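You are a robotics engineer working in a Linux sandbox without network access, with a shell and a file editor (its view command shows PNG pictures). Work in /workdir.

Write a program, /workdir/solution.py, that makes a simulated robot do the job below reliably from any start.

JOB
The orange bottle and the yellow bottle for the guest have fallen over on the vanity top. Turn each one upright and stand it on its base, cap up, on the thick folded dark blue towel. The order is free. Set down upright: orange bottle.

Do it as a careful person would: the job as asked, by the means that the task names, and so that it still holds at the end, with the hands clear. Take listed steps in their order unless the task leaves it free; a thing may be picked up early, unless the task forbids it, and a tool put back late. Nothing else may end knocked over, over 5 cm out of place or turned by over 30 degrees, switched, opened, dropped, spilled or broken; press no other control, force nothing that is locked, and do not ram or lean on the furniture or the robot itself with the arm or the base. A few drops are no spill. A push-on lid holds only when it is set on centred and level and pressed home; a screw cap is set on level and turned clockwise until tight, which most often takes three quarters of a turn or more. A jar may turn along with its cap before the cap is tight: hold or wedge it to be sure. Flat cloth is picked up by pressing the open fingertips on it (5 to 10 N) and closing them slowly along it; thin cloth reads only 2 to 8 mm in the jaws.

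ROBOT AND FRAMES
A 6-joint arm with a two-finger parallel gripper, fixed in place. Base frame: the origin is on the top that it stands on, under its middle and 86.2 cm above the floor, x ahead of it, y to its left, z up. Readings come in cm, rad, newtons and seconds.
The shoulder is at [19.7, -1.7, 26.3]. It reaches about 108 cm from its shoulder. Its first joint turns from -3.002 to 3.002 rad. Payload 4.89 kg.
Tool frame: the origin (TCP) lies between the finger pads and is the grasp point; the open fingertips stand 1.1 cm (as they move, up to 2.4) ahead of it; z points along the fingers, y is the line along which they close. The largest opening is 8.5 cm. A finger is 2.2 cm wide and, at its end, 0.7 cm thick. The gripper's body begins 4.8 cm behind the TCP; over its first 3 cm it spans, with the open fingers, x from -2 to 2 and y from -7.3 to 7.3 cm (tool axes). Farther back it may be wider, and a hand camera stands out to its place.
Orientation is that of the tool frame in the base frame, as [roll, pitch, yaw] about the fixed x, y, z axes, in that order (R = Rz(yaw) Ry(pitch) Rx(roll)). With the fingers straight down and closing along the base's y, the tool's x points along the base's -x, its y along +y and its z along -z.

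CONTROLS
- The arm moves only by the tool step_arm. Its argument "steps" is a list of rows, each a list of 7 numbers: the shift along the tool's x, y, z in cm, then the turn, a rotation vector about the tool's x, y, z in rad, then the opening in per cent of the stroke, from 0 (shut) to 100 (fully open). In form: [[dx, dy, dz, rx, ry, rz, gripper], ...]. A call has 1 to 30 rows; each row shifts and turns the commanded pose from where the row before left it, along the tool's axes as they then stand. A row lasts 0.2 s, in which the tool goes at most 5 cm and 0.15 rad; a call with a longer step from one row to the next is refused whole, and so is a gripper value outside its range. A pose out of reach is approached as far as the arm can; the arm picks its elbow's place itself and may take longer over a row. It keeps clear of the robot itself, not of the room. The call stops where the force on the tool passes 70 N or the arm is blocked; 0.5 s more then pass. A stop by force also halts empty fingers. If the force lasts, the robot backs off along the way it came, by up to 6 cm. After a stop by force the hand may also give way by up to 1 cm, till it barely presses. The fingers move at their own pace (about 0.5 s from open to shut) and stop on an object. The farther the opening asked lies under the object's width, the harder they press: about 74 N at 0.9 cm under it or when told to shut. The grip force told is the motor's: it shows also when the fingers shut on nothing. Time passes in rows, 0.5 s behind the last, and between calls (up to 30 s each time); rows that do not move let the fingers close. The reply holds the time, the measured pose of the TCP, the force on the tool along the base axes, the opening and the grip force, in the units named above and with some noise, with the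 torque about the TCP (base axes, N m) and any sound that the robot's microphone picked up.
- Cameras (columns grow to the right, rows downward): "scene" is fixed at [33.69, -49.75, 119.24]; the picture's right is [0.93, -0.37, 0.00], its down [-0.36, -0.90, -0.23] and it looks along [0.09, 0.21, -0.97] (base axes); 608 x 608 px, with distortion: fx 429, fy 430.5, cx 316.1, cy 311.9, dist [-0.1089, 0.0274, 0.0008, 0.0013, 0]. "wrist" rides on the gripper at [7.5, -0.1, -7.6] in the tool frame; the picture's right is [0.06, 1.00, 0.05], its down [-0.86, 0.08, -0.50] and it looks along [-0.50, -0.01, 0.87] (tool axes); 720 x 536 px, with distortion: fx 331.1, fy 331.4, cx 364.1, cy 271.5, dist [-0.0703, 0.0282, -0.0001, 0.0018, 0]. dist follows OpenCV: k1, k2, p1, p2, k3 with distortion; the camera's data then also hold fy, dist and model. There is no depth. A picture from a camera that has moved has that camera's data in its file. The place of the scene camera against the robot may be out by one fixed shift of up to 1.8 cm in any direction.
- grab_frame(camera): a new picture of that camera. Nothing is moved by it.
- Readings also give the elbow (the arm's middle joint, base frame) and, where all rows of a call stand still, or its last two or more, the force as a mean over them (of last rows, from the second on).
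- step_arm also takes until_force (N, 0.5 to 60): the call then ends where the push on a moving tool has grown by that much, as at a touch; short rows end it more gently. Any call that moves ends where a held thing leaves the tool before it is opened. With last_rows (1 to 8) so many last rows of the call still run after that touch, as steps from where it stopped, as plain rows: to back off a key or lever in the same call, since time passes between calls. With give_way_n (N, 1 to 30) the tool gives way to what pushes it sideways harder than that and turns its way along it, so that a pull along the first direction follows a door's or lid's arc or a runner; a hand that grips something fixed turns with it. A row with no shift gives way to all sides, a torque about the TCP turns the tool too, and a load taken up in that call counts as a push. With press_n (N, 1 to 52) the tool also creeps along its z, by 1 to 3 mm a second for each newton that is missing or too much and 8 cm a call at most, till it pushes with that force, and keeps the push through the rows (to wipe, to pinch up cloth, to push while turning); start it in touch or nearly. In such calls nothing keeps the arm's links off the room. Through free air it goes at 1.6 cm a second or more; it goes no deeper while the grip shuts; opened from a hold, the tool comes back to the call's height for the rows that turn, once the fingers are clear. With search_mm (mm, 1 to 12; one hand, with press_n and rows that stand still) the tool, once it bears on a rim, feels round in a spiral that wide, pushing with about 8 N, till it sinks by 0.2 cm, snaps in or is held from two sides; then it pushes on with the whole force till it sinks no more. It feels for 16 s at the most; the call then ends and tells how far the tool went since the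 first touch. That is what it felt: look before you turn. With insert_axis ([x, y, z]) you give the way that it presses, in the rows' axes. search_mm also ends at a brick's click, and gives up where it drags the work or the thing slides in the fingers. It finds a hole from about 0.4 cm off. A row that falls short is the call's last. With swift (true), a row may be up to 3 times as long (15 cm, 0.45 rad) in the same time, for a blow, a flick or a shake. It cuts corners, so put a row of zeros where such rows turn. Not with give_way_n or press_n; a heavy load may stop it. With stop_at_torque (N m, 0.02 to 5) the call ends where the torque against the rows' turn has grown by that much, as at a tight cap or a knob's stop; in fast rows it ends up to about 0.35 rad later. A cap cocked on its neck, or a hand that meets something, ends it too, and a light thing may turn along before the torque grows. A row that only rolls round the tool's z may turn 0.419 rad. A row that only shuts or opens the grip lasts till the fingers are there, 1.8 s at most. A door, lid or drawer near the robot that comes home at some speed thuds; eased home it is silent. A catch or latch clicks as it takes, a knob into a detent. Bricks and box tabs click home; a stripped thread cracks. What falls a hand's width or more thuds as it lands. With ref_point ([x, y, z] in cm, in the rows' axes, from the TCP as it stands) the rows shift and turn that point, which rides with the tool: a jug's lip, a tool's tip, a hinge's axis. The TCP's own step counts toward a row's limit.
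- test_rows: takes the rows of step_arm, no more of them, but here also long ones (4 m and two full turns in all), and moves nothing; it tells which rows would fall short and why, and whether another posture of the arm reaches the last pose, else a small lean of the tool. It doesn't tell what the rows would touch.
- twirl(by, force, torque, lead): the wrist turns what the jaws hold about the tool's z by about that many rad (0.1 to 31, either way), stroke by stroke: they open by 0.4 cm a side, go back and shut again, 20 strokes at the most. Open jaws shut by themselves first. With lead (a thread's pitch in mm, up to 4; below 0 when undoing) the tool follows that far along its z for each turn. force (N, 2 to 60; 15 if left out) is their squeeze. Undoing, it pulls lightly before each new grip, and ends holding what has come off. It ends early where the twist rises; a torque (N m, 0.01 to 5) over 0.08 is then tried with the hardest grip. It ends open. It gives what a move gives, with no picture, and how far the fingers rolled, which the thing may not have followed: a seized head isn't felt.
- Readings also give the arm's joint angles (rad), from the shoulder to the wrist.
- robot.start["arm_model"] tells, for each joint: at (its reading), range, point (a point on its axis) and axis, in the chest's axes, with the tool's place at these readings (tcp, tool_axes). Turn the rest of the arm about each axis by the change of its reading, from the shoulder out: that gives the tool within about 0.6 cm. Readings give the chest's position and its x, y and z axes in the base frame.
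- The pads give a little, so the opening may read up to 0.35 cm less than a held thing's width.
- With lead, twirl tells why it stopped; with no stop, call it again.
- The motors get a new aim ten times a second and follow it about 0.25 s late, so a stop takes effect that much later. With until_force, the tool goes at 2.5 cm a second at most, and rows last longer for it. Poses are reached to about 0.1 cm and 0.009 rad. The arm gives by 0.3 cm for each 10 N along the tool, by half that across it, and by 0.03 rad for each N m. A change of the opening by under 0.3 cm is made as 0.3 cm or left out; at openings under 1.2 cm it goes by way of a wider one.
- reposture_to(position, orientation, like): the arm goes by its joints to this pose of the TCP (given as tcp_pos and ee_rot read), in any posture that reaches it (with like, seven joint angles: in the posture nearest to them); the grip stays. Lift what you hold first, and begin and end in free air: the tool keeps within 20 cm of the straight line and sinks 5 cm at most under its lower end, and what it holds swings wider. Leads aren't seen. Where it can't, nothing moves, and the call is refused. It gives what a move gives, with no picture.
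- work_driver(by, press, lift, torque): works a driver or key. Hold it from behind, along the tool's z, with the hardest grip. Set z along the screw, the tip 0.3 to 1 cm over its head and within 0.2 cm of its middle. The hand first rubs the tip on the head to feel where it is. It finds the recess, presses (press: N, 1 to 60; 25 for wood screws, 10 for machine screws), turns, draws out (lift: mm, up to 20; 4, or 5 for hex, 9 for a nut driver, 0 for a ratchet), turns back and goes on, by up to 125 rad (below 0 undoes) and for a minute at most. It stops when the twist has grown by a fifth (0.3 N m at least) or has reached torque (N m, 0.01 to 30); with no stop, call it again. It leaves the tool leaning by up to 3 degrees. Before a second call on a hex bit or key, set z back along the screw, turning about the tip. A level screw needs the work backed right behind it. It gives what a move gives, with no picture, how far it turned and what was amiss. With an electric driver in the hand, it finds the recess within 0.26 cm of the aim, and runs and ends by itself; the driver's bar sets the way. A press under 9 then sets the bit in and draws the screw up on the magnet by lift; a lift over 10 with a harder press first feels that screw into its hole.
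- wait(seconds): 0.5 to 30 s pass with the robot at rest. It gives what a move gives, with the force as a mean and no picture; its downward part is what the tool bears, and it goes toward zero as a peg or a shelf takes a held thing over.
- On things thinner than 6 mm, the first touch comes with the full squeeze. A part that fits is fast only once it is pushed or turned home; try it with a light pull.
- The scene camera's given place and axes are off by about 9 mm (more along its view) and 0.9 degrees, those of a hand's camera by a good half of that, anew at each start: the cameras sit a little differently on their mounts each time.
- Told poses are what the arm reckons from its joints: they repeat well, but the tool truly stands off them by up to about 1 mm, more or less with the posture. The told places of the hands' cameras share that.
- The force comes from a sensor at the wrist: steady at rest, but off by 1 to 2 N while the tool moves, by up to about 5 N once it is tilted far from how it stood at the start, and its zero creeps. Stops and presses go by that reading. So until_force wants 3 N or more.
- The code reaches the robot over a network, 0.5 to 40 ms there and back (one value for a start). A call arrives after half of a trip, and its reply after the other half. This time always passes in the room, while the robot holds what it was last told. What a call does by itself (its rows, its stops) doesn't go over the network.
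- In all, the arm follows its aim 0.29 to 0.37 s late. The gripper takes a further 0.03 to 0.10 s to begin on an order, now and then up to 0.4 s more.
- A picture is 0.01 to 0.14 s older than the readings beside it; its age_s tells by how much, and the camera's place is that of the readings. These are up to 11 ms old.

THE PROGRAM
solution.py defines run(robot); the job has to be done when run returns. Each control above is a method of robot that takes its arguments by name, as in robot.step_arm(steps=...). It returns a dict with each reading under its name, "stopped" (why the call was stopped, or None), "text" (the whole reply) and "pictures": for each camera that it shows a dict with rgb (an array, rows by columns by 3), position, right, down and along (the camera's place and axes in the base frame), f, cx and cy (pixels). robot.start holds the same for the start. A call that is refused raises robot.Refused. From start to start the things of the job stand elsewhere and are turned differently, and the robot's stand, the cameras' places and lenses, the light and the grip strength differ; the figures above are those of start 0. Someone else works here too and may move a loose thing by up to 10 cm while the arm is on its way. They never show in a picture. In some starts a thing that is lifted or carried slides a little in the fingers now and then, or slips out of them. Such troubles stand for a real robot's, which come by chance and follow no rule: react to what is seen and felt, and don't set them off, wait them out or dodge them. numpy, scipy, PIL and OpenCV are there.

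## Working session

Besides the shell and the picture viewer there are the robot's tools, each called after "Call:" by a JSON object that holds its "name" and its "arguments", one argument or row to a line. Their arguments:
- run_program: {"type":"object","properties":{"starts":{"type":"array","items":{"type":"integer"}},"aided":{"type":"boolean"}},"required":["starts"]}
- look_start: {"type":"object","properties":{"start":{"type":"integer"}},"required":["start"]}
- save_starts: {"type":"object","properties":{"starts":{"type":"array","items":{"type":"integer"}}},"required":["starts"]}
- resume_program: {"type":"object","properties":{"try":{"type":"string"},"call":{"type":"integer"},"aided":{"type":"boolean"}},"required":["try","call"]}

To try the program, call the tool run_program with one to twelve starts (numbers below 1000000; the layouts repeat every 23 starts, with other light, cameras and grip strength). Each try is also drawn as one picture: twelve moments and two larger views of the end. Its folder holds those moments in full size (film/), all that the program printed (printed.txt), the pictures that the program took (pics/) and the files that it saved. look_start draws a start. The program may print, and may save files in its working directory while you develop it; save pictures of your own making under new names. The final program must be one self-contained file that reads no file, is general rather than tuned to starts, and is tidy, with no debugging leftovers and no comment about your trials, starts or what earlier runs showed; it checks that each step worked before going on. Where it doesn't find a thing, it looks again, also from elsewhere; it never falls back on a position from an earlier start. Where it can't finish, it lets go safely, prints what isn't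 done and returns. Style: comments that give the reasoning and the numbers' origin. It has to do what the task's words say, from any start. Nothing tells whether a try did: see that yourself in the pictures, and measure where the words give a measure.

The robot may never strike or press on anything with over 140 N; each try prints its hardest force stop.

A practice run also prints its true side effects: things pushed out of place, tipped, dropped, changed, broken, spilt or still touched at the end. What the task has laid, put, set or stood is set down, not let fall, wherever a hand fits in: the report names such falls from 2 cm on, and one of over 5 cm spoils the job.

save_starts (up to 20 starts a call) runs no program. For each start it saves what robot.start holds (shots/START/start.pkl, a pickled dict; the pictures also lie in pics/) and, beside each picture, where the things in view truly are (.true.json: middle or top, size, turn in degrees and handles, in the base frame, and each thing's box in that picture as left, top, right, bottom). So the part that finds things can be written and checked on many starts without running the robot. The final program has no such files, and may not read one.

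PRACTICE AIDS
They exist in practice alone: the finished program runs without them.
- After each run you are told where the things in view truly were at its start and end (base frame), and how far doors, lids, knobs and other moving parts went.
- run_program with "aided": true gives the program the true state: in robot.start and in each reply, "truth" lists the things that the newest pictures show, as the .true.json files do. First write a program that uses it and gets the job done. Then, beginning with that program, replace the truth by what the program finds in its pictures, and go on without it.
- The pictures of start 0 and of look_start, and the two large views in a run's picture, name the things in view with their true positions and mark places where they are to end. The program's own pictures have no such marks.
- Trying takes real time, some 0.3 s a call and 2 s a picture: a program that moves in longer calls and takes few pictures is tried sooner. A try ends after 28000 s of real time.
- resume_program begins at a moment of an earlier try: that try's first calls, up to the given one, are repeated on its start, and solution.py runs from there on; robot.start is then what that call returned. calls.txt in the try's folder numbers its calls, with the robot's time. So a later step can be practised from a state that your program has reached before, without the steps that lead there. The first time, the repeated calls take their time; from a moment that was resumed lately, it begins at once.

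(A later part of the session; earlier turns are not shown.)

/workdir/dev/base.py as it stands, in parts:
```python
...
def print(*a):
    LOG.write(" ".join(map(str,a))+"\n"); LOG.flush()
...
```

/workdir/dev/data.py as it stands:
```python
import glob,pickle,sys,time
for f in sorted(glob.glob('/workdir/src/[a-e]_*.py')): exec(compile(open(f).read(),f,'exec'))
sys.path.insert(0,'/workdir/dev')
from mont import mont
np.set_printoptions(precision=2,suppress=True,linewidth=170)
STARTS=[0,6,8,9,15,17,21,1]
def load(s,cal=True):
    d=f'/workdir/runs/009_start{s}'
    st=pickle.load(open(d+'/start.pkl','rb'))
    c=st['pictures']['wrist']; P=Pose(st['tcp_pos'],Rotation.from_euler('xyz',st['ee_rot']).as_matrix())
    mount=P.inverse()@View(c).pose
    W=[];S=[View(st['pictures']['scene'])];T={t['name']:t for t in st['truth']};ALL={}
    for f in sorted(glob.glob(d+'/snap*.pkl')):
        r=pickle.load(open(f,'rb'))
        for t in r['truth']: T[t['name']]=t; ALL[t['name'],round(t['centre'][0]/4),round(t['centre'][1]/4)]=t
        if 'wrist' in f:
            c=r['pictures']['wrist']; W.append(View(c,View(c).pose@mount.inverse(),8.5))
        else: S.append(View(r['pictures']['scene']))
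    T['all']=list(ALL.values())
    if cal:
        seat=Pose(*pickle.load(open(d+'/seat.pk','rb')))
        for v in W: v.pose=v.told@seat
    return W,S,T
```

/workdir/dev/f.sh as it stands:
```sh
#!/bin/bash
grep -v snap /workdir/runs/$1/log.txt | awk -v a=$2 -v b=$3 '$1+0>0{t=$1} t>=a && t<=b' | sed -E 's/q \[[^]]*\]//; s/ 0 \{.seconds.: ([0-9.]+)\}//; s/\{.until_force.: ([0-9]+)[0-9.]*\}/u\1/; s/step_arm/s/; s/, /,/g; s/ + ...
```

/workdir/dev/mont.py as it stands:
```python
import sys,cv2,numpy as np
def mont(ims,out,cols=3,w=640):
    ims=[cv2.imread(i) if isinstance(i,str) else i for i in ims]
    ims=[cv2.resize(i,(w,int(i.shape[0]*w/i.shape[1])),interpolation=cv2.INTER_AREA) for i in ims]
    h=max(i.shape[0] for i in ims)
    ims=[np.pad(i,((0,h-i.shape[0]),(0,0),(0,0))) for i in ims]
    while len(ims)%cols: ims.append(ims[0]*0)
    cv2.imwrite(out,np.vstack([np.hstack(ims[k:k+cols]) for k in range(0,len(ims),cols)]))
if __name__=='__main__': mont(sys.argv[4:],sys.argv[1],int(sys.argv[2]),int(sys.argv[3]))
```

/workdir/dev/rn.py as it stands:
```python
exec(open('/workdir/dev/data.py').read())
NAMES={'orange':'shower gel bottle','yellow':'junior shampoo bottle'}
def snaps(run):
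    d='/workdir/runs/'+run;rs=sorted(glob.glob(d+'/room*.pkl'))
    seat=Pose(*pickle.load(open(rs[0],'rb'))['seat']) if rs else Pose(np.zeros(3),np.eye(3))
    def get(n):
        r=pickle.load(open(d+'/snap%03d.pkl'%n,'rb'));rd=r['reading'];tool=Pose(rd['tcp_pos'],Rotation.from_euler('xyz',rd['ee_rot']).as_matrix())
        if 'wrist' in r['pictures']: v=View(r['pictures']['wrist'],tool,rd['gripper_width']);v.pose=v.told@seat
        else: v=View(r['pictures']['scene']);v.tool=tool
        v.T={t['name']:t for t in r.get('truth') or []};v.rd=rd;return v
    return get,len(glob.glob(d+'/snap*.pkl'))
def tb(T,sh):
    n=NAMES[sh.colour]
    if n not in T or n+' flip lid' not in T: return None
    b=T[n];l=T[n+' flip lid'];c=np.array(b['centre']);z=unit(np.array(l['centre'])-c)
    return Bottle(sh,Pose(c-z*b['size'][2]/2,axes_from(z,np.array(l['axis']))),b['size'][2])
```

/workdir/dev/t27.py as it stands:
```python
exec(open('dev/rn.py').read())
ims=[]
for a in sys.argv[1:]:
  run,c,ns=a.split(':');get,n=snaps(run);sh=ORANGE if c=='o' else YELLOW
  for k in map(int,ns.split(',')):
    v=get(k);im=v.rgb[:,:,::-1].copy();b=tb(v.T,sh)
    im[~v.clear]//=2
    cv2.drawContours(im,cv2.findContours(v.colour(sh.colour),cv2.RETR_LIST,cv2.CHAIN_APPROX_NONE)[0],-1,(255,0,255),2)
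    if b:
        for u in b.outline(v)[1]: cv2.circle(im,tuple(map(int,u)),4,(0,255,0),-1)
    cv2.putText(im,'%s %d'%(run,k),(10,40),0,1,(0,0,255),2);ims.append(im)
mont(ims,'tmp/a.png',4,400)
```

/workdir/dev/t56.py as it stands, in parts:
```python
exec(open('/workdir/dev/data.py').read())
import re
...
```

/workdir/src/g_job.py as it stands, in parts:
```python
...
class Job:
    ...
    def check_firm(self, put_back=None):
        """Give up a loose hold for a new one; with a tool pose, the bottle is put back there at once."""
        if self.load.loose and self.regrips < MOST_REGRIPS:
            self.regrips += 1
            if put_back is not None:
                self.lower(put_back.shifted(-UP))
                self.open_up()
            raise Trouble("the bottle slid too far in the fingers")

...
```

Call:
{"name": "run_program", "arguments": {
  "starts": [39,42,43,46,47,48,49,50,51,52]
}}

```text
start 39: the program ran to its end; ended at 1258 s after 685 calls; force stops 0; side effects: duck was pushed out of place; jug was pushed out of place; shower gel was dropped, not set down; picture: runs/047_start39/film.png
truly, at the start (base frame, cm): shower gel bottle middle [67.3, 7.9, 3.0], turned 92.0 degrees; folded hand towel middle [37.3, 0.9, 1.9]; junior shampoo bottle middle [110.0, 20.0, 18.7], turned 177.0 degrees; shower gel bottle flip lid middle [56.9, 7.3, 3.0], turned to 0.0 degrees (shut 0.0, open 150.0); face cloth middle [50.6, 30.7, -0.4], its own corners [[66.3, 44.5, 0.5], [36.9, 46.5, -0.3], [35.5, 16.6, -0.4], [65.2, 16.2, -0.3]], 100% lying open
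truly, at the end (base frame, cm): shower gel bottle middle [19.9, 19.7, 1.7], turned -138.0 degrees; folded hand towel middle [38.0, 0.6, 1.4]; junior shampoo bottle middle [60.0, 6.4, 10.2], turned -97.0 degrees; junior shampoo bottle flip lid middle [60.0, 6.4, 22.0], turned to 4.5 degrees (shut 0.0, open 150.0); spray bottle trigger middle [18.5, 46.9, 22.9], turned to -0.0 degrees (shut 0.0, open 20.0); measuring jug middle [16.5, 35.7, 6.9], turned 46.0 degrees; shower gel bottle flip lid middle [12.9, 27.5, 1.8], turned to 0.0 degrees (shut 0.0, open 150.0)
truly, parts that move: shower gel bottle flip lid turns from 0 (shut) to 150 (open) degrees: 0 at the start, 0 to 0 on the way, 0 at the end; junior shampoo bottle flip lid turns from 0 (shut) to 150 (open) degrees: -0 at the start, -0 to 150 on the way, 4.5 at the end; right mirror door turns from 0 (shut) to 105 (open) degrees: 0 at the start, 0 to 0 on the way, 0 at the end; hair dryer switch slides from 0 (shut) to 19 (open) mm: -0 at the start, -0 to -0 on the way, -0 at the end; toothbrush button slides from 0 (shut) to 2 (open) mm: -0 at the start, -0 to -0 on the way, -0 at the end; top left vanity drawer slides from 0 (shut) to 646 (open) mm: 0 at the start, 0 to 0 on the way, 0 at the end; left mirror door turns from 0 (shut) to 105 (open) degrees: 0 at the start, 0 to 0 on the way, 0 at the end; spray bottle trigger turns from 0 (shut) to 20 (open) degrees: -0 at the start, -0 to -0 on the way, -0 at the end
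Not done: the yellow bottle was not seen to stand on the towel (no way was found to move the orange bottle).
Not done: the orange bottle was not seen to stand on the towel (no way was found to move the orange bottle).

start 42: the program ran to its end; ended at 327 s after 197 calls; force stops 0; side effects: none; picture: runs/047_start42/film.png
truly, at the start (base frame, cm): shower gel bottle middle [10.0, -63.1, 2.9], turned -5.0 degrees; folded hand towel middle [5.9, -30.0, 1.9]; junior shampoo bottle middle [21.1, -100.6, 17.9], turned 86.0 degrees; toilet roll middle [1.5, -88.8, 4.3], turned -156.0 degrees; scrubbing brush middle [11.8, -78.9, 3.7], turned 178.0 degrees; shower gel bottle flip lid middle [10.5, -53.4, 2.8], turned to 0.0 degrees (shut 0.0, open 150.0); junior shampoo bottle flip lid middle [21.2, -100.6, 28.6], turned to -0.0 degrees (shut 0.0, open 150.0)
truly, at the end (base frame, cm): shower gel bottle middle [6.6, -34.3, 11.6], turned -75.0 degrees; folded hand towel middle [5.9, -30.0, 1.6]; junior shampoo bottle middle [5.1, -28.5, 12.6], turned 17.0 degrees; shower gel bottle flip lid middle [6.2, -34.1, 21.3], turned to -0.0 degrees (shut 0.0, open 150.0); junior shampoo bottle flip lid middle [5.3, -29.1, 23.3], turned to -0.0 degrees (shut 0.0, open 150.0)
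truly, parts that move: shower gel bottle flip lid turns from 0 (shut) to 150 (open) degrees: 0 at the start, 0 to 0 on the way, -0 at the end; junior shampoo bottle flip lid turns from 0 (shut) to 150 (open) degrees: -0 at the start, -0 to -0 on the way, -0 at the end; right mirror door turns from 0 (shut) to 105 (open) degrees: 0 at the start, 0 to 0 on the way, 0 at the end; hair dryer switch slides from 0 (shut) to 19 (open) mm: -0 at the start, -0 to -0 on the way, -0 at the end; toothbrush button slides from 0 (shut) to 2 (open) mm: -0 at the start, -0 to -0 on the way, -0 at the end; spray bottle trigger turns from 0 (shut) to 20 (open) degrees: -0 at the start, -0 to -0 on the way, -0 at the end

start 43: the program ran to its end; ended at 1246 s after 695 calls; force stops 0; side effects: none; picture: runs/047_start43/film.png
truly, at the start (base frame, cm): shower gel bottle middle [59.5, -38.1, 3.1], turned -129.0 degrees; folded hand towel middle [26.9, -20.3, 2.3]; junior shampoo bottle middle [94.7, -53.2, 17.4], turned 138.0 degrees; soap pump middle [73.5, -22.3, 18.0], slid to -0.0 (shut 0.0, open 1.3); left mirror door middle [59.7, 12.2, 64.7], turned to 0.0 degrees (shut 0.0, open 105.0); face cloth middle [57.6, -9.3, 0.1], its own corners [[77.5, -8.3, 1.2], [57.1, 10.7, 0.2], [38.0, -10.4, 0.1], [59.3, -28.9, 0.3]], 100% lying open; measuring jug middle [36.7, 3.9, 7.1], turned 10.0 degrees; bath salts lid middle [73.3, 8.9, 7.8], turned 130.0 degrees; lid middle [59.9, 15.1, 4.6], turned -46.0 degrees; soap dispenser middle [74.6, -23.1, 7.6], turned 54.0 degrees; body butter jar middle [59.9, 15.1, 2.3], turned -46.0 degrees; bath salts jar middle [73.3, 8.9, 4.1], turned 130.0 degrees; spray bottle middle [47.3, 23.9, 13.3], turned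 28.0 degrees; shower gel bottle flip lid middle [52.6, -32.2, 3.1], turned to 0.0 degrees (shut 0.0, open 150.0); right mirror door middle [87.8, -13.3, 64.7], turned to 0.0 degrees (shut 0.0, open 105.0); wide-tooth comb middle [81.8, -11.9, 0.3], turned 140.0 degrees
truly, at the end (base frame, cm): shower gel bottle middle [26.4, -21.9, 11.4], turned -177.0 degrees; folded hand towel middle [26.9, -20.2, 1.8]; junior shampoo bottle middle [20.9, -22.3, 12.5], turned -87.0 degrees; junior shampoo bottle flip lid middle [22.4, -22.2, 24.1], turned to 60.6 degrees (shut 0.0, open 150.0); shower gel bottle flip lid middle [26.0, -21.6, 20.4], turned to -0.0 degrees (shut 0.0, open 150.0)
truly, parts that move: soap pump slides from 0 (shut) to 13 (open) mm: -0 at the start, -0 to -0 on the way, -0 at the end; left mirror door turns from 0 (shut) to 105 (open) degrees: 0 at the start, 0 to 0 on the way, 0 at the end; shower gel bottle flip lid turns from 0 (shut) to 150 (open) degrees: 0 at the start, 0 to 0.6 on the way, -0 at the end; right mirror door turns from 0 (shut) to 105 (open) degrees: 0 at the start, 0 to 0 on the way, 0 at the end; junior shampoo bottle flip lid turns from 0 (shut) to 150 (open) degrees: -0 at the start, -0 to 60.7 on the way, 60.6 at the end; hair dryer switch slides from 0 (shut) to 18 (open) mm: -0 at the start, -0 to -0 on the way, -0 at the end; toothbrush button slides from 0 (shut) to 2 (open) mm: -0 at the start, -0 to -0 on the way, -0 at the end; top left vanity drawer slides from 0 (shut) to 615 (open) mm: 0 at the start, 0 to 0 on the way, 0 at the end

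start 46: the program ran to its end; ended at 97 s after 71 calls; force stops 0; side effects: none; picture: runs/047_start46/film.png
truly, at the start (base frame, cm): shower gel bottle middle [52.4, -10.0, 3.3], turned -82.0 degrees; folded hand towel middle [81.7, 4.5, 2.5]; junior shampoo bottle middle [17.4, -23.6, 2.1], turned -11.0 degrees; box of gauze pads middle [46.7, 8.0, 5.4], turned 86.0 degrees
truly, at the end (base frame, cm): shower gel bottle middle [52.4, -10.0, 3.3], turned -82.0 degrees; folded hand towel middle [81.7, 4.5, 2.5]; junior shampoo bottle middle [17.4, -23.6, 2.1], turned -11.0 degrees; junior shampoo bottle flip lid middle [19.5, -13.1, 2.1], turned to 0.0 degrees (shut 0.0, open 150.0); scrubbing brush middle [32.2, -13.1, 4.3], turned 104.0 degrees; hair dryer middle [18.6, -52.1, 3.6], turned -18.0 degrees; hair dryer cord middle [-4.5, -25.0, 1.1]; hair dryer switch middle [13.9, -52.5, 6.2], slid to 0.02 (shut 0.0, open 1.9); brush head middle [-7.3, -53.2, 21.0], turned 1.0 degrees; hair dryer plug middle [-24.2, -21.7, 16.9], turned 91.0 degrees; toothbrush button middle [-7.3, -51.9, 12.0], slid to -0.0 (shut 0.0, open 0.2)
truly, parts that move: left mirror door turns from 0 (shut) to 105 (open) degrees: 0 at the start, 0 to 0 on the way, 0 at the end; shower gel bottle flip lid turns from 0 (shut) to 150 (open) degrees: 0 at the start, 0 to 0 on the way, 0 at the end; junior shampoo bottle flip lid turns from 0 (shut) to 150 (open) degrees: 0 at the start, 0 to 0 on the way, 0 at the end; hair dryer switch slides from 0 (shut) to 19 (open) mm: 0.2 at the start, 0.2 to 0.2 on the way, 0.2 at the end; right mirror door turns from 0 (shut) to 105 (open) degrees: 0 at the start, 0 to 0 on the way, 0 at the end; toothbrush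 button slides from 0 (shut) to 2 (open) mm: -0 at the start, -0 to -0 on the way, -0 at the end
Not done: the yellow bottle was not seen to stand on the towel (no way was found to move the yellow bottle).
Not done: the orange bottle was not seen to stand on the towel (no way was found to move the yellow bottle).

start 47: the program ran to its end; ended at 294 s after 173 calls; force stops 0; side effects: none; picture: runs/047_start47/film.png
truly, at the start (base frame, cm): shower gel bottle middle [53.7, 20.8, 1.8], turned -69.0 degrees; folded hand towel middle [39.2, 5.9, 2.0]; junior shampoo bottle middle [98.0, 31.3, 17.5], turned -177.0 degrees
truly, at the end (base frame, cm): shower gel bottle middle [42.2, 6.0, 11.7], turned 167.0 degrees; folded hand towel middle [39.2, 5.9, 1.7]; junior shampoo bottle middle [36.3, 7.3, 12.6], turned -105.0 degrees; junior shampoo bottle flip lid middle [36.7, 6.6, 23.2], turned to -0.0 degrees (shut 0.0, open 150.0); shower gel bottle flip lid middle [41.9, 6.4, 21.4], turned to -0.0 degrees (shut 0.0, open 150.0); measuring jug middle [16.9, 29.7, 6.6], turned 54.0 degrees; face cloth middle [42.1, 35.7, -0.2], its own corners [[55.2, 50.0, 0.9], [28.0, 49.0, 0.0], [29.5, 21.2, -0.2], [56.8, 23.6, 0.0]], 100% lying open; left mirror door middle [28.7, 51.8, 62.8], turned to 0.0 degrees (shut 0.0, open 105.0)
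truly, parts that move: junior shampoo bottle flip lid turns from 0 (shut) to 150 (open) degrees: -0 at the start, -0 to -0 on the way, -0 at the end; right mirror door turns from 0 (shut) to 105 (open) degrees: 0 at the start, 0 to 0 on the way, 0 at the end; shower gel bottle flip lid turns from 0 (shut) to 150 (open) degrees: 0 at the start, 0 to 0 on the way, -0 at the end; left mirror door turns from 0 (shut) to 105 (open) degrees: 0 at the start, 0 to 0 on the way, 0 at the end; hair dryer switch slides from 0 (shut) to 18 (open) mm: -0 at the start, -0 to -0 on the way, -0 at the end; toothbrush button slides from 0 (shut) to 1 (open) mm: -0 at the start, -0 to -0 on the way, -0 at the end; spray bottle trigger turns from 0 (shut) to 20 (open) degrees: -0 at the start, -0 to -0 on the way, -0 at the end; top left vanity drawer slides from 0 (shut) to 600 (open) mm: 0 at the start, 0 to 0 on the way, 0 at the end

start 48: the program ran to its end; ended at 348 s after 197 calls; force stops 0; side effects: none; picture: runs/047_start48/film.png
truly, at the start (base frame, cm): shower gel bottle middle [62.7, 17.3, 2.9], turned 100.0 degrees; folded hand towel middle [38.9, 0.6, 1.9]; junior shampoo bottle middle [100.4, 35.1, 18.7], turned -174.0 degrees; face cloth middle [38.4, 36.4, -0.4], its own corners [[51.9, 53.8, -0.2], [21.8, 50.1, -0.3], [25.4, 19.6, -0.4], [55.6, 23.8, -0.3]], 100% lying open; bath salts lid middle [29.3, 59.0, 7.9], turned 143.0 degrees; measuring jug middle [8.1, 29.8, 7.1], turned 60.0 degrees; left mirror door middle [22.6, 53.3, 69.2], turned to 0.0 degrees (shut 0.0, open 105.0); cream cleanser flip lid middle [71.8, 35.3, 21.9], turned to -0.0 degrees (shut 0.0, open 150.0); bath salts jar middle [29.3, 59.0, 3.8], turned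 143.0 degrees; spray bottle middle [4.3, 51.6, 13.8], turned 76.0 degrees; shower gel bottle flip lid middle [52.7, 15.1, 2.9], turned to 0.0 degrees (shut 0.0, open 150.0); lid middle [15.9, 58.7, 4.4], turned 4.0 degrees
truly, at the end (base frame, cm): shower gel bottle middle [39.2, -2.5, 12.0], turned 117.0 degrees; folded hand towel middle [38.9, 0.6, 1.5]; junior shampoo bottle middle [36.7, 3.5, 13.0], turned 30.0 degrees; junior shampoo bottle flip lid middle [37.0, 3.1, 24.4], turned to -0.0 degrees (shut 0.0, open 150.0); shower gel bottle flip lid middle [38.8, -1.7, 22.2], turned to -0.0 degrees (shut 0.0, open 150.0); face cloth middle [38.4, 36.4, -0.4], its own corners [[51.9, 53.8, -0.2], [21.8, 50.1, -0.3], [25.4, 19.6, -0.4], [55.6, 23.8, -0.2]], 100% lying open; measuring jug middle [8.1, 29.8, 7.1], turned 60.0 degrees; cream cleanser flip lid middle [71.8, 35.3, 21.9], turned to -0.0 degrees (shut 0.0, open 150.0)
truly, parts that move: left mirror door turns from 0 (shut) to 105 (open) degrees: 0 at the start, 0 to 0 on the way, 0 at the end; cream cleanser flip lid turns from 0 (shut) to 150 (open) degrees: -0 at the start, -0 to -0 on the way, -0 at the end; shower gel bottle flip lid turns from 0 (shut) to 150 (open) degrees: 0 at the start, 0 to 0 on the way, -0 at the end; junior shampoo bottle flip lid turns from 0 (shut) to 150 (open) degrees: -0 at the start, -0 to -0 on the way, -0 at the end; top left vanity drawer slides from 0 (shut) to 663 (open) mm: 0 at the start, 0 to 0 on the way, 0 at the end; hair dryer switch slides from 0 (shut) to 19 (open) mm: -0 at the start, -0 to -0 on the way, -0 at the end; top right vanity drawer slides from 0 (shut) to 663 (open) mm: 0 at the start, 0 to 0 on the way, 0 at the end; toothbrush button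 slides from 0 (shut) to 2 (open) mm: -0 at the start, -0 to -0 on the way, -0 at the end

start 49: the program ran to its end; ended at 314 s after 183 calls; force stops 0; side effects: none; picture: runs/047_start49/film.png
truly, at the start (base frame, cm): shower gel bottle middle [69.6, 18.8, 3.7], turned -85.0 degrees; folded hand towel middle [36.6, 4.9, 2.5]; junior shampoo bottle middle [105.6, 33.8, 19.1], turned -177.0 degrees; shower gel bottle flip lid middle [59.3, 18.3, 3.6], turned to -0.0 degrees (shut 0.0, open 150.0); face cloth middle [46.1, 38.2, 0.3], its own corners [[60.1, 53.2, 1.5], [30.9, 52.3, 0.4], [32.8, 22.8, 0.3], [61.9, 25.3, 0.4]], 100% lying open; measuring jug middle [20.5, 33.2, 7.5], turned -8.0 degrees
truly, at the end (base frame, cm): shower gel bottle middle [40.0, 3.4, 12.3], turned -12.0 degrees; folded hand towel middle [36.5, 4.9, 2.1]; junior shampoo bottle middle [33.5, 4.4, 13.3], turned 78.0 degrees; junior shampoo bottle flip lid middle [34.4, 3.8, 24.6], turned to -0.0 degrees (shut 0.0, open 150.0); shower gel bottle flip lid middle [39.4, 3.4, 22.6], turned to -0.0 degrees (shut 0.0, open 150.0); measuring jug middle [20.5, 33.2, 7.5], turned -8.0 degrees; face cloth middle [46.1, 38.2, 0.3], its own corners [[60.1, 53.2, 1.5], [30.9, 52.3, 0.4], [32.8, 22.8, 0.3], [61.9, 25.3, 0.4]], 100% lying open
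truly, parts that move: shower gel bottle flip lid turns from 0 (shut) to 150 (open) degrees: -0 at the start, -0 to -0 on the way, -0 at the end; junior shampoo bottle flip lid turns from 0 (shut) to 150 (open) degrees: -0 at the start, -0 to -0 on the way, -0 at the end; right mirror door turns from 0 (shut) to 105 (open) degrees: 0 at the start, 0 to 0 on the way, 0 at the end; top left vanity drawer slides from 0 (shut) to 638 (open) mm: 0 at the start, 0 to 0 on the way, 0 at the end; second left vanity drawer slides from 0 (shut) to 638 (open) mm: -0 at the start, -0 to -0 on the way, -0 at the end; top right vanity drawer slides from 0 (shut) to 638 (open) mm: 0 at the start, 0 to 0 on the way, 0 at the end; hair dryer switch slides from 0 (shut) to 19 (open) mm: -0 at the start, -0 to -0 on the way, -0 at the end; toothbrush button slides from 0 (shut) to 2 (open) mm: -0 at the start, -0 to -0 on the way, -0 at the end

start 50: the program ran to its end; ended at 405 s after 229 calls; force stops 0; side effects: none; picture: runs/047_start50/film.png
truly, at the start (base frame, cm): shower gel bottle middle [55.3, 14.0, 2.6], turned 90.0 degrees; folded hand towel middle [36.5, -0.8, 2.0]; junior shampoo bottle middle [87.2, 26.9, 16.0], turned -179.0 degrees
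truly, at the end (base frame, cm): shower gel bottle middle [38.1, 0.0, 10.3], turned -137.0 degrees; folded hand towel middle [36.5, -0.8, 1.7]; junior shampoo bottle middle [33.9, -4.2, 11.2], turned -45.0 degrees; junior shampoo bottle flip lid middle [33.4, -4.3, 20.3], turned to -0.0 degrees (shut 0.0, open 150.0); shower gel bottle flip lid middle [37.7, -0.4, 18.5], turned to -0.0 degrees (shut 0.0, open 150.0)
truly, parts that move: junior shampoo bottle flip lid turns from 0 (shut) to 150 (open) degrees: -0 at the start, -0 to -0 on the way, -0 at the end; soap pump slides from 0 (shut) to 12 (open) mm: -0 at the start, -0 to -0 on the way, -0 at the end; hair dryer switch slides from 0 (shut) to 17 (open) mm: -0 at the start, -0 to -0 on the way, -0 at the end; shower gel bottle flip lid turns from 0 (shut) to 150 (open) degrees: 0 at the start, 0 to 0 on the way, -0 at the end; top left vanity drawer slides from 0 (shut) to 587 (open) mm: 0 at the start, 0 to 0 on the way, 0 at the end; toothbrush button slides from 0 (shut) to 1 (open) mm: -0 at the start, -0 to -0 on the way, -0 at the end; second left vanity drawer slides from 0 (shut) to 587 (open) mm: 0 at the start, 0 to 0 on the way, 0 at the end

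start 51: the program ran to its end; ended at 366 s after 209 calls; force stops 0; side effects: none; picture: runs/047_start51/film.png
truly, at the start (base frame, cm): shower gel bottle middle [53.5, 16.4, 2.6], turned 95.0 degrees; folded hand towel middle [37.0, 4.3, 1.8]; junior shampoo bottle middle [88.8, 31.7, 16.1], turned -175.0 degrees; left mirror door middle [21.6, 49.4, 60.3], turned to 0.0 degrees (shut 0.0, open 105.0); bath salts lid middle [34.1, 56.9, 7.0], turned -136.0 degrees; face cloth middle [35.1, 34.3, -0.2], its own corners [[46.8, 48.5, 0.9], [21.5, 46.7, -0.1], [23.2, 20.2, -0.2], [49.5, 23.0, -0.1]], 100% lying open; measuring jug middle [11.5, 27.6, 6.3], turned 17.0 degrees; spray bottle middle [5.7, 48.4, 12.1], turned 75.0 degrees; bath salts jar middle [34.1, 56.9, 3.5], turned -136.0 degrees; lid middle [17.2, 57.2, 4.0], turned 13.0 degrees; body butter jar middle [17.2, 57.2, 1.8], turned 13.0 degrees; shower gel bottle flip lid middle [45.0, 15.4, 2.6], turned to 0.0 degrees (shut 0.0, open 150.0); right mirror door middle [57.0, 52.4, 60.3], turned to 0.0 degrees (shut 0.0, open 105.0); wide-tooth comb middle [51.7, 49.1, -0.1], turned -174.0 degrees; teaspoon middle [49.5, 59.1, 0.2], turned 170.0 degrees; rubber duck middle [-1.6, 34.6, 3.0], turned -35.0 degrees
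truly, at the end (base frame, cm): shower gel bottle middle [39.7, 5.9, 10.5], turned -150.0 degrees; folded hand towel middle [37.1, 4.2, 1.5]; junior shampoo bottle middle [34.8, 2.6, 11.2], turned -59.0 degrees; junior shampoo bottle flip lid middle [34.2, 2.5, 20.7], turned to -0.0 degrees (shut 0.0, open 150.0); shower gel bottle flip lid middle [39.3, 5.8, 19.1], turned to -0.0 degrees (shut 0.0, open 150.0)
truly, parts that move: left mirror door turns from 0 (shut) to 105 (open) degrees: 0 at the start, 0 to 0 on the way, 0 at the end; shower gel bottle flip lid turns from 0 (shut) to 150 (open) degrees: 0 at the start, 0 to 0 on the way, -0 at the end; right mirror door turns from 0 (shut) to 105 (open) degrees: 0 at the start, 0 to 0 on the way, 0 at the end; junior shampoo bottle flip lid turns from 0 (shut) to 150 (open) degrees: -0 at the start, -0 to 0.1 on the way, -0 at the end; cream cleanser flip lid turns from 0 (shut) to 150 (open) degrees: -0 at the start, -0 to -0 on the way, -0 at the end; hair dryer switch slides from 0 (shut) to 17 (open) mm: -0 at the start, -0 to -0 on the way, -0 at the end; toothbrush button slides from 0 (shut) to 1 (open) mm: -0 at the start, -0 to -0 on the way, -0 at the end

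start 52: the program ran to its end; ended at 302 s after 168 calls; force stops 0; side effects: none; picture: runs/047_start52/film.png
truly, at the start (base frame, cm): shower gel bottle middle [70.3, 9.1, 2.8], turned 88.0 degrees; folded hand towel middle [41.7, 2.7, 1.9]; junior shampoo bottle middle [107.8, 19.6, 17.7], turned 176.0 degrees; shower gel bottle flip lid middle [60.7, 9.1, 2.7], turned to 0.0 degrees (shut 0.0, open 150.0)
truly, at the end (base frame, cm): shower gel bottle middle [44.3, 1.4, 11.3], turned 138.0 degrees; folded hand towel middle [41.7, 2.8, 1.5]; junior shampoo bottle middle [40.3, 5.8, 12.2], turned 45.0 degrees; junior shampoo bottle flip lid middle [40.9, 5.7, 22.8], turned to -0.0 degrees (shut 0.0, open 150.0); shower gel bottle flip lid middle [44.0, 1.7, 20.9], turned to -0.0 degrees (shut 0.0, open 150.0); measuring jug middle [22.6, 26.8, 6.8], turned -15.0 degrees; face cloth middle [49.8, 31.9, -0.4], its own corners [[65.5, 45.4, 0.5], [36.6, 47.8, -0.3], [34.6, 18.5, -0.4], [63.6, 17.1, -0.2]], 100% lying open; spray bottle trigger middle [18.9, 49.0, 22.5], turned to -0.0 degrees (shut 0.0, open 20.0)
truly, parts that move: shower gel bottle flip lid turns from 0 (shut) to 150 (open) degrees: 0 at the start, 0 to 0 on the way, -0 at the end; junior shampoo bottle flip lid turns from 0 (shut) to 150 (open) degrees: -0 at the start, -0 to -0 on the way, -0 at the end; right mirror door turns from 0 (shut) to 105 (open) degrees: 0 at the start, 0 to 0 on the way, 0 at the end; hair dryer switch slides from 0 (shut) to 19 (open) mm: -0 at the start, -0 to -0 on the way, -0 at the end; toothbrush button slides from 0 (shut) to 2 (open) mm: -0 at the start, -0 to -0 on the way, -0 at the end; spray bottle trigger turns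 from 0 (shut) to 20 (open) degrees: -0 at the start, -0 to -0 on the way, -0 at the end; top left vanity drawer slides from 0 (shut) to 634 (open) mm: 0 at the start, 0 to 0 on the way, 0 at the end
```

```bash
cd /workdir; python dev/ew.py 047_start39 047_start43 | sed -E 's/ uv \[[^]]*\]//; s/the bottle slid too far in the fingers/SLID/; s/(\.~\S+)( \1)+/\1/g' | cut -c1-250
```

```text
== 047_start39 
 32.6 0.14 tilt0.0 h0.480 s0.00 cam+1 w 4.44  . LEFT !!66.3 'the orange bottle has slipped out of the fingers') LOOK recover OK 
 86.0 0.49 tilt15.0 h0.420 s0.40 cam+1 w 7.20  . . . stand_on_top OK LOOK 
 182.3 1.67 tilt40.0 h0.670 s0.40 cam-1 w 4.91  .~(3,0,0) !!206.4 'SLID') .~(3,0,0) put_down OK LOOK recover OK 
 255.9 0.08 tilt0.0 h0.670 s0.00 cam+1 w 4.93  .~(3.1,0.3,-0.1) !!289.0 'SLID') LOOK recover OK 
 308.8 0.08 tilt0.0 h0.670 s0.00 cam+1 w 4.94  .~(4.4,-0,0.7) !!340.5 'SLID') LOOK recover OK 
 360.0 0.08 tilt0.0 h0.670 s0.00 cam+1 w 4.94  .~(3.4,1.2,2.3) !!393.4 'SLID') LOOK recover OK 
 413.1 0.18 tilt10.0 h0.670 s0.00 cam+1 w 4.94  . LEFT !!439.8 'the yellow bottle has slipped out of the fingers') LOOK recover OK LOOK recover OK 
 483.4 0.30 tilt10.0 h0.670 s0.00 cam+1 w 4.90  . .~(0.6,-0.1,-0.6) LOOK stand_first OK 
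 579.1 0.03 tilt5.0 h0.670 s-0.40 cam+1 w 4.60  .~(4.6,-0.1,-0) !!605.4 'SLID') LOOK recover OK 
 625.8 0.03 tilt5.0 h0.670 s-0.40 cam+1 w 4.59  .~(4.2,-0.1,-0.2) !!655.9 'SLID') LOOK recover OK 
 676.3 0.03 tilt5.0 h0.670 s-0.40 cam+1 w 4.59  . .~(0.2,0.5,-0.1) LOOK stand_second OK 
 833.9 4.63 tilt50.0 h0.920 s0.40 cam-1 w 4.76  .~(0.2,0,0.2) LEFT !!871.0 'the yellow bottle has slipped out of the fingers') LOOK recover OK 
 891.8 4.61 tilt50.0 h0.920 s0.40 cam-1 w 4.76  !!919.4 'the jaws shut to 6.4 cm on a bottle of 4.8 cm') LOOK recover OK 
 940.1 4.62 tilt50.0 h0.920 s0.40 cam-1 w 4.76  !!960.7 'the jaws shut to 6.5 cm on a bottle of 4.7 cm') LOOK recover OK 
 981.2 4.63 tilt50.0 h0.920 s0.40 cam-1 w 4.76  !!1004.0 'the jaws shut to 6.5 cm on a bottle of 4.7 cm') LOOK recover OK 
 1024.2 4.76 tilt50.0 h0.920 s0.80 cam-1 w 4.76  .~(0.3,0.7,12) LEFT !!1063.7 'the yellow bottle has slipped out of the fingers') LOOK recover OK 
 1084.5 12.60 tilt35.0 h0.920 s0.80 cam+1 w 4.76  . .~(0.1,0.2,-8.8,1.2) stand_on_top OK !!1148.5 o way was found to move the orange bottle') LOOK recover OK !!1185.2 o way was found to move the orange bottle') LOOK recover OK !!1221.8 o way was foun
== 047_start43 
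 37.7 0.00 tilt10.0 h0.420 s0.00 cam+1 w 3.78  . . . stand_on_top OK 
 99.3 1.55 tilt40.0 h0.670 s0.00 cam-1 w 4.25  . .~(7.1,0.2,-0.1,1.6) .~(7.7,0.2,1,1.6) LOOK stand_first OK 
 214.2 0.04 tilt5.0 h0.670 s-0.40 cam+1 w 4.23  . .~(0.8,0.7,0.5) stand_on_top OK LOOK 
 317.0 0.08 tilt10.0 h0.670 s-0.40 cam+1 w 4.26  . . . . LOOK stand_first OK 
 409.3 0.06 tilt10.0 h0.670 s-0.80 cam+1 w 3.94  . .~(2.3,-1.7,-0.6) .~(3.6,-2.1,-0.6) !!447.9 'SLID') .~(3.6,-2.4,-0.8) put_down OK LOOK recover OK 
 499.1 0.03 tilt5.0 h0.670 s-0.40 cam+1 w 4.22  !!517.7 'the yellow bottle is not where it was') LOOK recover OK 
 538.8 1.47 tilt10.0 h0.480 s0.00 cam+1 w 7.30  . .~(0.6,-0.4,3.3) stand_on_top OK 
 605.9 1.15 tilt20.0 h0.420 s0.80 cam+1 w 6.24  . .~(-0.1,-0.7,2.4) .~(6.3,0.1,2.4,-0.8) stand_on_top OK 
 666.6 0.22 tilt10.0 h0.670 s-0.40 cam+1 w 4.25  . LEFT !!693.5 'the yellow bottle has slipped out of the fingers') LOOK None recover OK None LOOK recover OK 
 830.8 0.12 tilt10.0 h0.670 s-0.40 cam+1 w 4.28  . .~(5.3,1.6,-0.1) .~(5.5,1.6,-0.4) LOOK stand_first OK 
 935.4 0.04 tilt5.0 h0.670 s-0.40 cam+1 w 4.24  . .~(2,0.5,-0) !!996.2 'the yellow bottle is not where it was') LOOK recover OK LOOK recover OK 
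 1039.4 0.02 tilt0.0 h0.670 s-0.40 cam+1 w 4.27  . . . . LOOK stand_first OK 
 1134.7 0.06 tilt10.0 h0.670 s-0.80 cam+1 w 3.94  . . . . LOOK stand_second OK
```

```bash
cd /workdir && python dev/t27.py 047_start46:y:1,11,13,15
```

```text
(no output)
```

View /workdir/tmp/a.png

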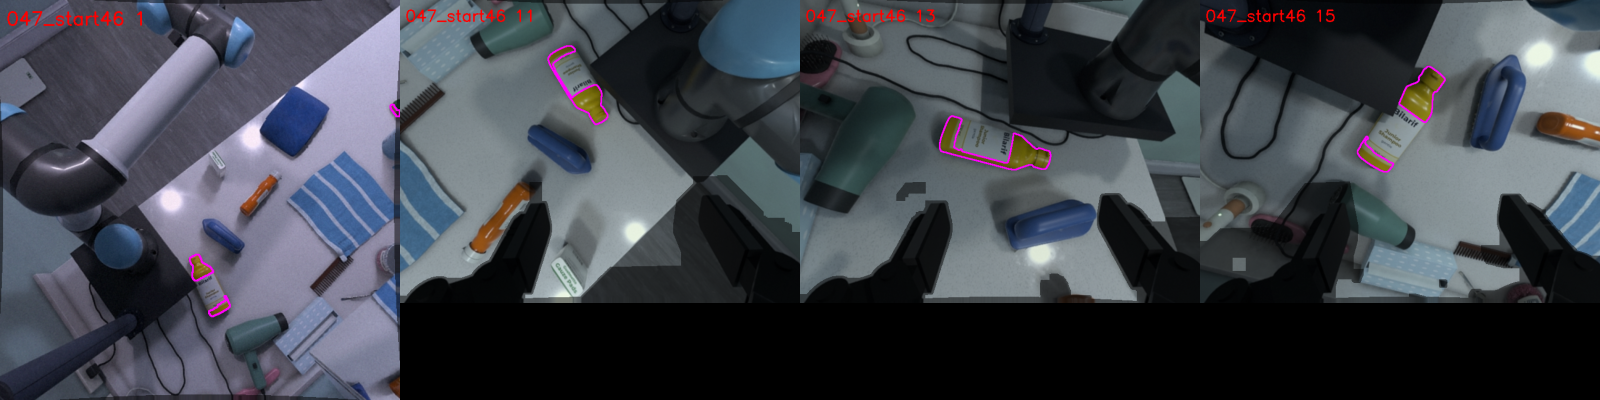

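```bash
cd /workdir && grep -E "!!" runs/047_start43/log.txt | cut -c1-120; bash dev/f.sh 047_start43 470 520 140 | tail -32
```

```text
 447.9 !! stand_second Trouble('the bottle slid too far in the fingers')
 481.1 !! confirm Trouble('the orange bottle is not where it was')
 517.7 !! confirm Trouble('the yellow bottle is not where it was')
 517.7 !! stand_on_top Trouble('the yellow bottle is not where it was')
 693.5 !! stand_first Trouble('the yellow bottle has slipped out of the fingers')
 812.0 !! confirm Trouble('the yellow bottle is not where it was')
 996.2 !! confirm Trouble('the yellow bottle is not where it was')
 996.2 !! stand_on_top Trouble('the yellow bottle is not where it was')
1022.2 !! confirm Trouble('the yellow bottle is not where it was')
 471.4 #258 s 11 u5 [40.56,-30.5,16.8] F [-1.7,-0.9,-1.0] w 3.52 21.30 stopped in row 11: the force on the tool changed by as much as was as
 472.5 #259 s 2 u5 [40.56,-30.51,16.8] F [-1.9,-1.5,-1.3] w 3.52 21.90 stopped in row 2: the force on the tool changed by as much as was ask
 474.0 #260 s 3 [40.56,-30.51,16.78] F [-1.94,-1.54,-2.21] w 4.08 0.00 
 475.5 #261 s 3 [40.55,-30.51,16.77] F [-1.94,-1.56,-2.48] w 5.08 0.10 
 477.1 #262 s 3 [40.53,-30.51,16.73] F [-1.75,-1.43,-3.62] w 8.52 0.10 
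 479.8 #263 s 10 [36.63,-37.28,18.27] F [-1.4,-1.3,-4.1] w 8.52 0.10 
 481.1 #264 s 3 [36.64,-37.28,18.26] F [-1.61,-1.26,-4.14] w 8.52 0.00 
 481.1 !! confirm Trouble('the orange bottle is not where it was')
 481.1 put_down (4s) DONE
 482.6 #266 s 3 [36.64,-37.28,18.26] F [-1.59,-1.22,-4.14] w 8.52 0.10 
 486.2 #267 s 14 [28.02,-38.26,31.94] F [-0.8,-0.7,-0.7] w 8.52 0.00 ('heard','thud')
 487.2 #268 wait [28.02,-38.26,31.93] F [-0.72,-0.62,-0.71] w 8.52 0.00 
 490.1 #270 s 10 [46.94,-48.7,28.5] F [-0.6,-1.5,-1.9] w 8.52 0.10 
 491.1 #271 wait [46.92,-48.71,28.5] F [-0.7,-1.48,-1.75] w 8.52 0.10 
 494.0 #273 s 10 [62.3,-29.0,28.01] F [0.6,0.5,-2.0] w 8.52 0.10 
 495.0 #274 wait [62.28,-29.02,28.0] F [0.5,0.24,-2.09] w 8.52 0.00 
 498.1 #276 s 11 [47.77,-14.45,31.97] F [1.0,1.9,-0.5] w 8.52 0.00 
 499.1 #277 wait [47.77,-14.45,31.94] F [1.06,1.8,-0.51] w 8.52 0.00 
 499.1 look_round (4s) table -0.26 towel (26.4,-20.4,5.2)(22.0,16.5) None 
 y(24,-21,13) lean 7.0 L 18.7 
 o(27,-38,2) lean 90.0 L 16.9
 499.1 recover (8s) DONE
 499.1 test None | every row is in reach
 499.1 test None | every row is in reach
 499.1 choose (8s) cost 0.03 tilt5.0 h0.670 s-0.40 cam+1 w 4.22 uv [ 3.51 -25.06] yaw 48.00
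 516.6 #281 s 18 [26.62,-28.28,16.58] F [-0.9,-1.8,-3.9] w 8.52 0.10 
 517.7 #282 wait [26.64,-28.28,16.54] F [-0.66,-1.75,-3.83] w 8.52 0.10 
 517.7 !! confirm Trouble('the yellow bottle is not where it was')
 517.7 !! stand_on_top Trouble('the yellow bottle is not where it was')
 519.3 #284 s 3 [26.64,-28.28,16.54] F [-0.66,-1.76,-3.82] w 8.52 0.00 
```

Call:
{"name": "save_starts", "arguments": {
  "starts": [2000,2001,2002,2003,2004,2005,2006,2007,2008,2009,2010,2011,2012,2013,2014,2015,2016,2017,2018,2019]
}}

```text
shots/2000: start.pkl, pics/000_scene.true.json, pics/000_wrist.true.json
shots/2001: start.pkl, pics/000_scene.true.json, pics/000_wrist.true.json
shots/2002: start.pkl, pics/000_scene.true.json, pics/000_wrist.true.json
shots/2003: start.pkl, pics/000_scene.true.json, pics/000_wrist.true.json
shots/2004: start.pkl, pics/000_scene.true.json, pics/000_wrist.true.json
shots/2005: start.pkl, pics/000_scene.true.json, pics/000_wrist.true.json
shots/2006: start.pkl, pics/000_scene.true.json, pics/000_wrist.true.json
shots/2007: start.pkl, pics/000_scene.true.json, pics/000_wrist.true.json
shots/2008: start.pkl, pics/000_scene.true.json, pics/000_wrist.true.json
shots/2009: start.pkl, pics/000_scene.true.json, pics/000_wrist.true.json
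shots/2010: start.pkl, pics/000_scene.true.json, pics/000_wrist.true.json
shots/2011: start.pkl, pics/000_scene.true.json, pics/000_wrist.true.json
shots/2012: start.pkl, pics/000_scene.true.json, pics/000_wrist.true.json
shots/2013: start.pkl, pics/000_scene.true.json, pics/000_wrist.true.json
shots/2014: start.pkl, pics/000_scene.true.json, pics/000_wrist.true.json
shots/2015: start.pkl, pics/000_scene.true.json, pics/000_wrist.true.json
shots/2016: start.pkl, pics/000_scene.true.json, pics/000_wrist.true.json
shots/2017: start.pkl, pics/000_scene.true.json, pics/000_wrist.true.json
shots/2018: start.pkl, pics/000_scene.true.json, pics/000_wrist.true.json
shots/2019: start.pkl, pics/000_scene.true.json, pics/000_wrist.true.json
```

Call:
{"name": "save_starts", "arguments": {
  "starts": [2020,2021,2022,2023,2024,2025,2026,2027,2028,2029,2030,2031,2032,2033,2034,2035,2036,2037,2038,2039]
}}

```text
shots/2020: start.pkl, pics/000_scene.true.json, pics/000_wrist.true.json
shots/2021: start.pkl, pics/000_scene.true.json, pics/000_wrist.true.json
shots/2022: start.pkl, pics/000_scene.true.json, pics/000_wrist.true.json
shots/2023: start.pkl, pics/000_scene.true.json, pics/000_wrist.true.json
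shots/2024: start.pkl, pics/000_scene.true.json, pics/000_wrist.true.json
shots/2025: start.pkl, pics/000_scene.true.json, pics/000_wrist.true.json
shots/2026: start.pkl, pics/000_scene.true.json, pics/000_wrist.true.json
shots/2027: start.pkl, pics/000_scene.true.json, pics/000_wrist.true.json
shots/2028: start.pkl, pics/000_scene.true.json, pics/000_wrist.true.json
shots/2029: start.pkl, pics/000_scene.true.json, pics/000_wrist.true.json
shots/2030: start.pkl, pics/000_scene.true.json, pics/000_wrist.true.json
shots/2031: start.pkl, pics/000_scene.true.json, pics/000_wrist.true.json
shots/2032: start.pkl, pics/000_scene.true.json, pics/000_wrist.true.json
shots/2033: start.pkl, pics/000_scene.true.json, pics/000_wrist.true.json
shots/2034: start.pkl, pics/000_scene.true.json, pics/000_wrist.true.json
shots/2035: start.pkl, pics/000_scene.true.json, pics/000_wrist.true.json
shots/2036: start.pkl, pics/000_scene.true.json, pics/000_wrist.true.json
shots/2037: start.pkl, pics/000_scene.true.json, pics/000_wrist.true.json
shots/2038: start.pkl, pics/000_scene.true.json, pics/000_wrist.true.json
shots/2039: start.pkl, pics/000_scene.true.json, pics/000_wrist.true.json
```

Call:
{"name": "save_starts", "arguments": {
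  "starts": [2300,2323,2346,2369,2392,2307,2330,2353,2312,2335,2358,2320,2343,2366,2389,2315,2338,2361,2319,2342]
}}

```text
shots/2300: start.pkl, pics/000_scene.true.json, pics/000_wrist.true.json
shots/2323: start.pkl, pics/000_scene.true.json, pics/000_wrist.true.json
shots/2346: start.pkl, pics/000_scene.true.json, pics/000_wrist.true.json
shots/2369: start.pkl, pics/000_scene.true.json, pics/000_wrist.true.json
shots/2392: start.pkl, pics/000_scene.true.json, pics/000_wrist.true.json
shots/2307: start.pkl, pics/000_scene.true.json, pics/000_wrist.true.json
shots/2330: start.pkl, pics/000_scene.true.json, pics/000_wrist.true.json
shots/2353: start.pkl, pics/000_scene.true.json, pics/000_wrist.true.json
shots/2312: start.pkl, pics/000_scene.true.json, pics/000_wrist.true.json
shots/2335: start.pkl, pics/000_scene.true.json, pics/000_wrist.true.json
shots/2358: start.pkl, pics/000_scene.true.json, pics/000_wrist.true.json
shots/2320: start.pkl, pics/000_scene.true.json, pics/000_wrist.true.json
shots/2343: start.pkl, pics/000_scene.true.json, pics/000_wrist.true.json
shots/2366: start.pkl, pics/000_scene.true.json, pics/000_wrist.true.json
shots/2389: start.pkl, pics/000_scene.true.json, pics/000_wrist.true.json
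shots/2315: start.pkl, pics/000_scene.true.json, pics/000_wrist.true.json
shots/2338: start.pkl, pics/000_scene.true.json, pics/000_wrist.true.json
shots/2361: start.pkl, pics/000_scene.true.json, pics/000_wrist.true.json
shots/2319: start.pkl, pics/000_scene.true.json, pics/000_wrist.true.json
shots/2342: start.pkl, pics/000_scene.true.json, pics/000_wrist.true.json
```

```bash
cd /workdir && cat > dev/t60.py <<'E'
import json,glob,numpy as np
R={}
for d in glob.glob('shots/*'):
    n=int(d.split('/')[1]);T={}
    for c in('scene','wrist'):
        for t in json.load(open(d+'/pics/000_%s.true.json'%c))['things']: T[t['name']]=t['centre']
    R[n]=[T.get(k,[np.nan]*3) for k in('folded hand towel','shower gel bottle','junior shampoo bottle')]
for lay in range(23):
    ns=sorted(n for n in R if n%23==lay);A=np.array([R[n] for n in ns]);M=np.nanmedian(A,0)
    for n,a in zip(ns,A):
        if np.nanmax(np.abs(a-M))>14 or a[2,2]<10 or np.linalg.norm(a[0])>60: print(lay,len(ns),n,a.round().tolist())
print(len(R))
E
python dev/t60.py
```

```text
0 11 2024 [[82.0, 5.0, 2.0], [57.0, -10.0, 3.0], [17.0, -27.0, 2.0]]
0 11 2300 [[82.0, 4.0, 2.0], [58.0, -10.0, 3.0], [18.0, -21.0, 2.0]]
0 11 2323 [[82.0, 4.0, 2.0], [57.0, -10.0, 3.0], [17.0, -28.0, 2.0]]
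0 11 2392 [[82.0, 4.0, 2.0], [54.0, -10.0, 3.0], [19.0, -26.0, 2.0]]
11 5 2035 [[59.0, -10.0, 2.0], [38.0, -15.0, 2.0], [5.0, -25.0, 17.0]]
14 5 2038 [[29.0, -20.0, 2.0], [50.0, -23.0, 2.0], [92.0, -41.0, 17.0]]
15 8 15 [[85.0, -1.0, 3.0], [53.0, -17.0, 2.0], [15.0, -26.0, 19.0]]
15 8 1004 [[85.0, -1.0, 3.0], [48.0, -13.0, 3.0], [15.0, -26.0, 19.0]]
15 8 1027 [[85.0, -1.0, 3.0], [59.0, -12.0, 3.0], [15.0, -26.0, 19.0]]
15 8 2016 [[67.0, 1.0, 2.0], [42.0, -10.0, 3.0], [5.0, -19.0, 13.0]]
15 8 2039 [[40.0, 2.0, 2.0], [71.0, 12.0, 3.0], [105.0, 26.0, 17.0]]
15 8 2315 [[85.0, -1.0, 3.0], [57.0, -8.0, 2.0], [15.0, -26.0, 19.0]]
15 8 2338 [[67.0, 1.0, 2.0], [38.0, -11.0, 3.0], [6.0, -21.0, 12.0]]
15 8 2361 [[67.0, 1.0, 2.0], [37.0, -10.0, 3.0], [6.0, -19.0, 12.0]]
20 8 1032 [[76.0, -0.0, 2.0], [44.0, -9.0, 3.0], [10.0, -18.0, 12.0]]
20 8 2343 [[76.0, -0.0, 2.0], [39.0, -9.0, 3.0], [9.0, -27.0, 9.0]]
20 8 2389 [[76.0, -0.0, 2.0], [52.0, -12.0, 2.0], [9.0, -20.0, 12.0]]
125
```

```bash
cd /workdir; cat > dev/t61.py <<'E'
exec(open('/workdir/dev/data.py').read())
import json
ims=[]
for n in sys.argv[1:]:
    im=cv2.imread('shots/%s/pics/000_scene.png'%n)
    t=[t for t in json.load(open('shots/%s/pics/000_scene.true.json'%n))['things'] if t['name']=='junior shampoo bottle'][0]
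    print(n,{k:v for k,v in t.items() if k in('centre','size','tilt')})
    b=[v for k,v in t.items() if 'box' in k][0];x,y=int(b[0]+b[2])//2,int(b[1]+b[3])//2
    im=np.pad(im,((120,120),(120,120),(0,0)))[y:y+240,x:x+240];im=cv2.resize(im,(400,400),interpolation=cv2.INTER_CUBIC);im=np.clip((im/255)**.7*255,0,255).astype(np.uint8);cv2.putText(im,n,(5,25),0,.8,(0,0,255),2);ims.append(im)
mont(ims,'tmp/a.png',4,360)
E
python dev/t61.py 2024 2300 2035 2016 2338 1032 2343 2389
```

```text
2024 {'centre': [17.4, -26.8, 2.1], 'size': [7.9, 4.6, 20.3], 'tilt': 90}
2300 {'centre': [17.6, -21.0, 2.1], 'size': [7.9, 4.6, 20.3], 'tilt': 90}
2035 {'centre': [5.4, -25.0, 16.6], 'size': [7.7, 4.5, 19.7], 'tilt': 0}
2016 {'centre': [4.9, -19.0, 12.7], 'size': [6.8, 3.9, 17.4], 'tilt': 73}
2338 {'centre': [6.2, -20.6, 11.9], 'size': [6.8, 3.9, 17.4], 'tilt': 90}
1032 {'centre': [10.5, -18.3, 12.0], 'size': [7.2, 4.2, 18.4], 'tilt': 90}
2343 {'centre': [8.8, -27.1, 9.0], 'size': [7.2, 4.2, 18.4], 'tilt': 0}
2389 {'centre': [9.2, -20.3, 12.0], 'size': [7.2, 4.2, 18.4], 'tilt': 90}
```

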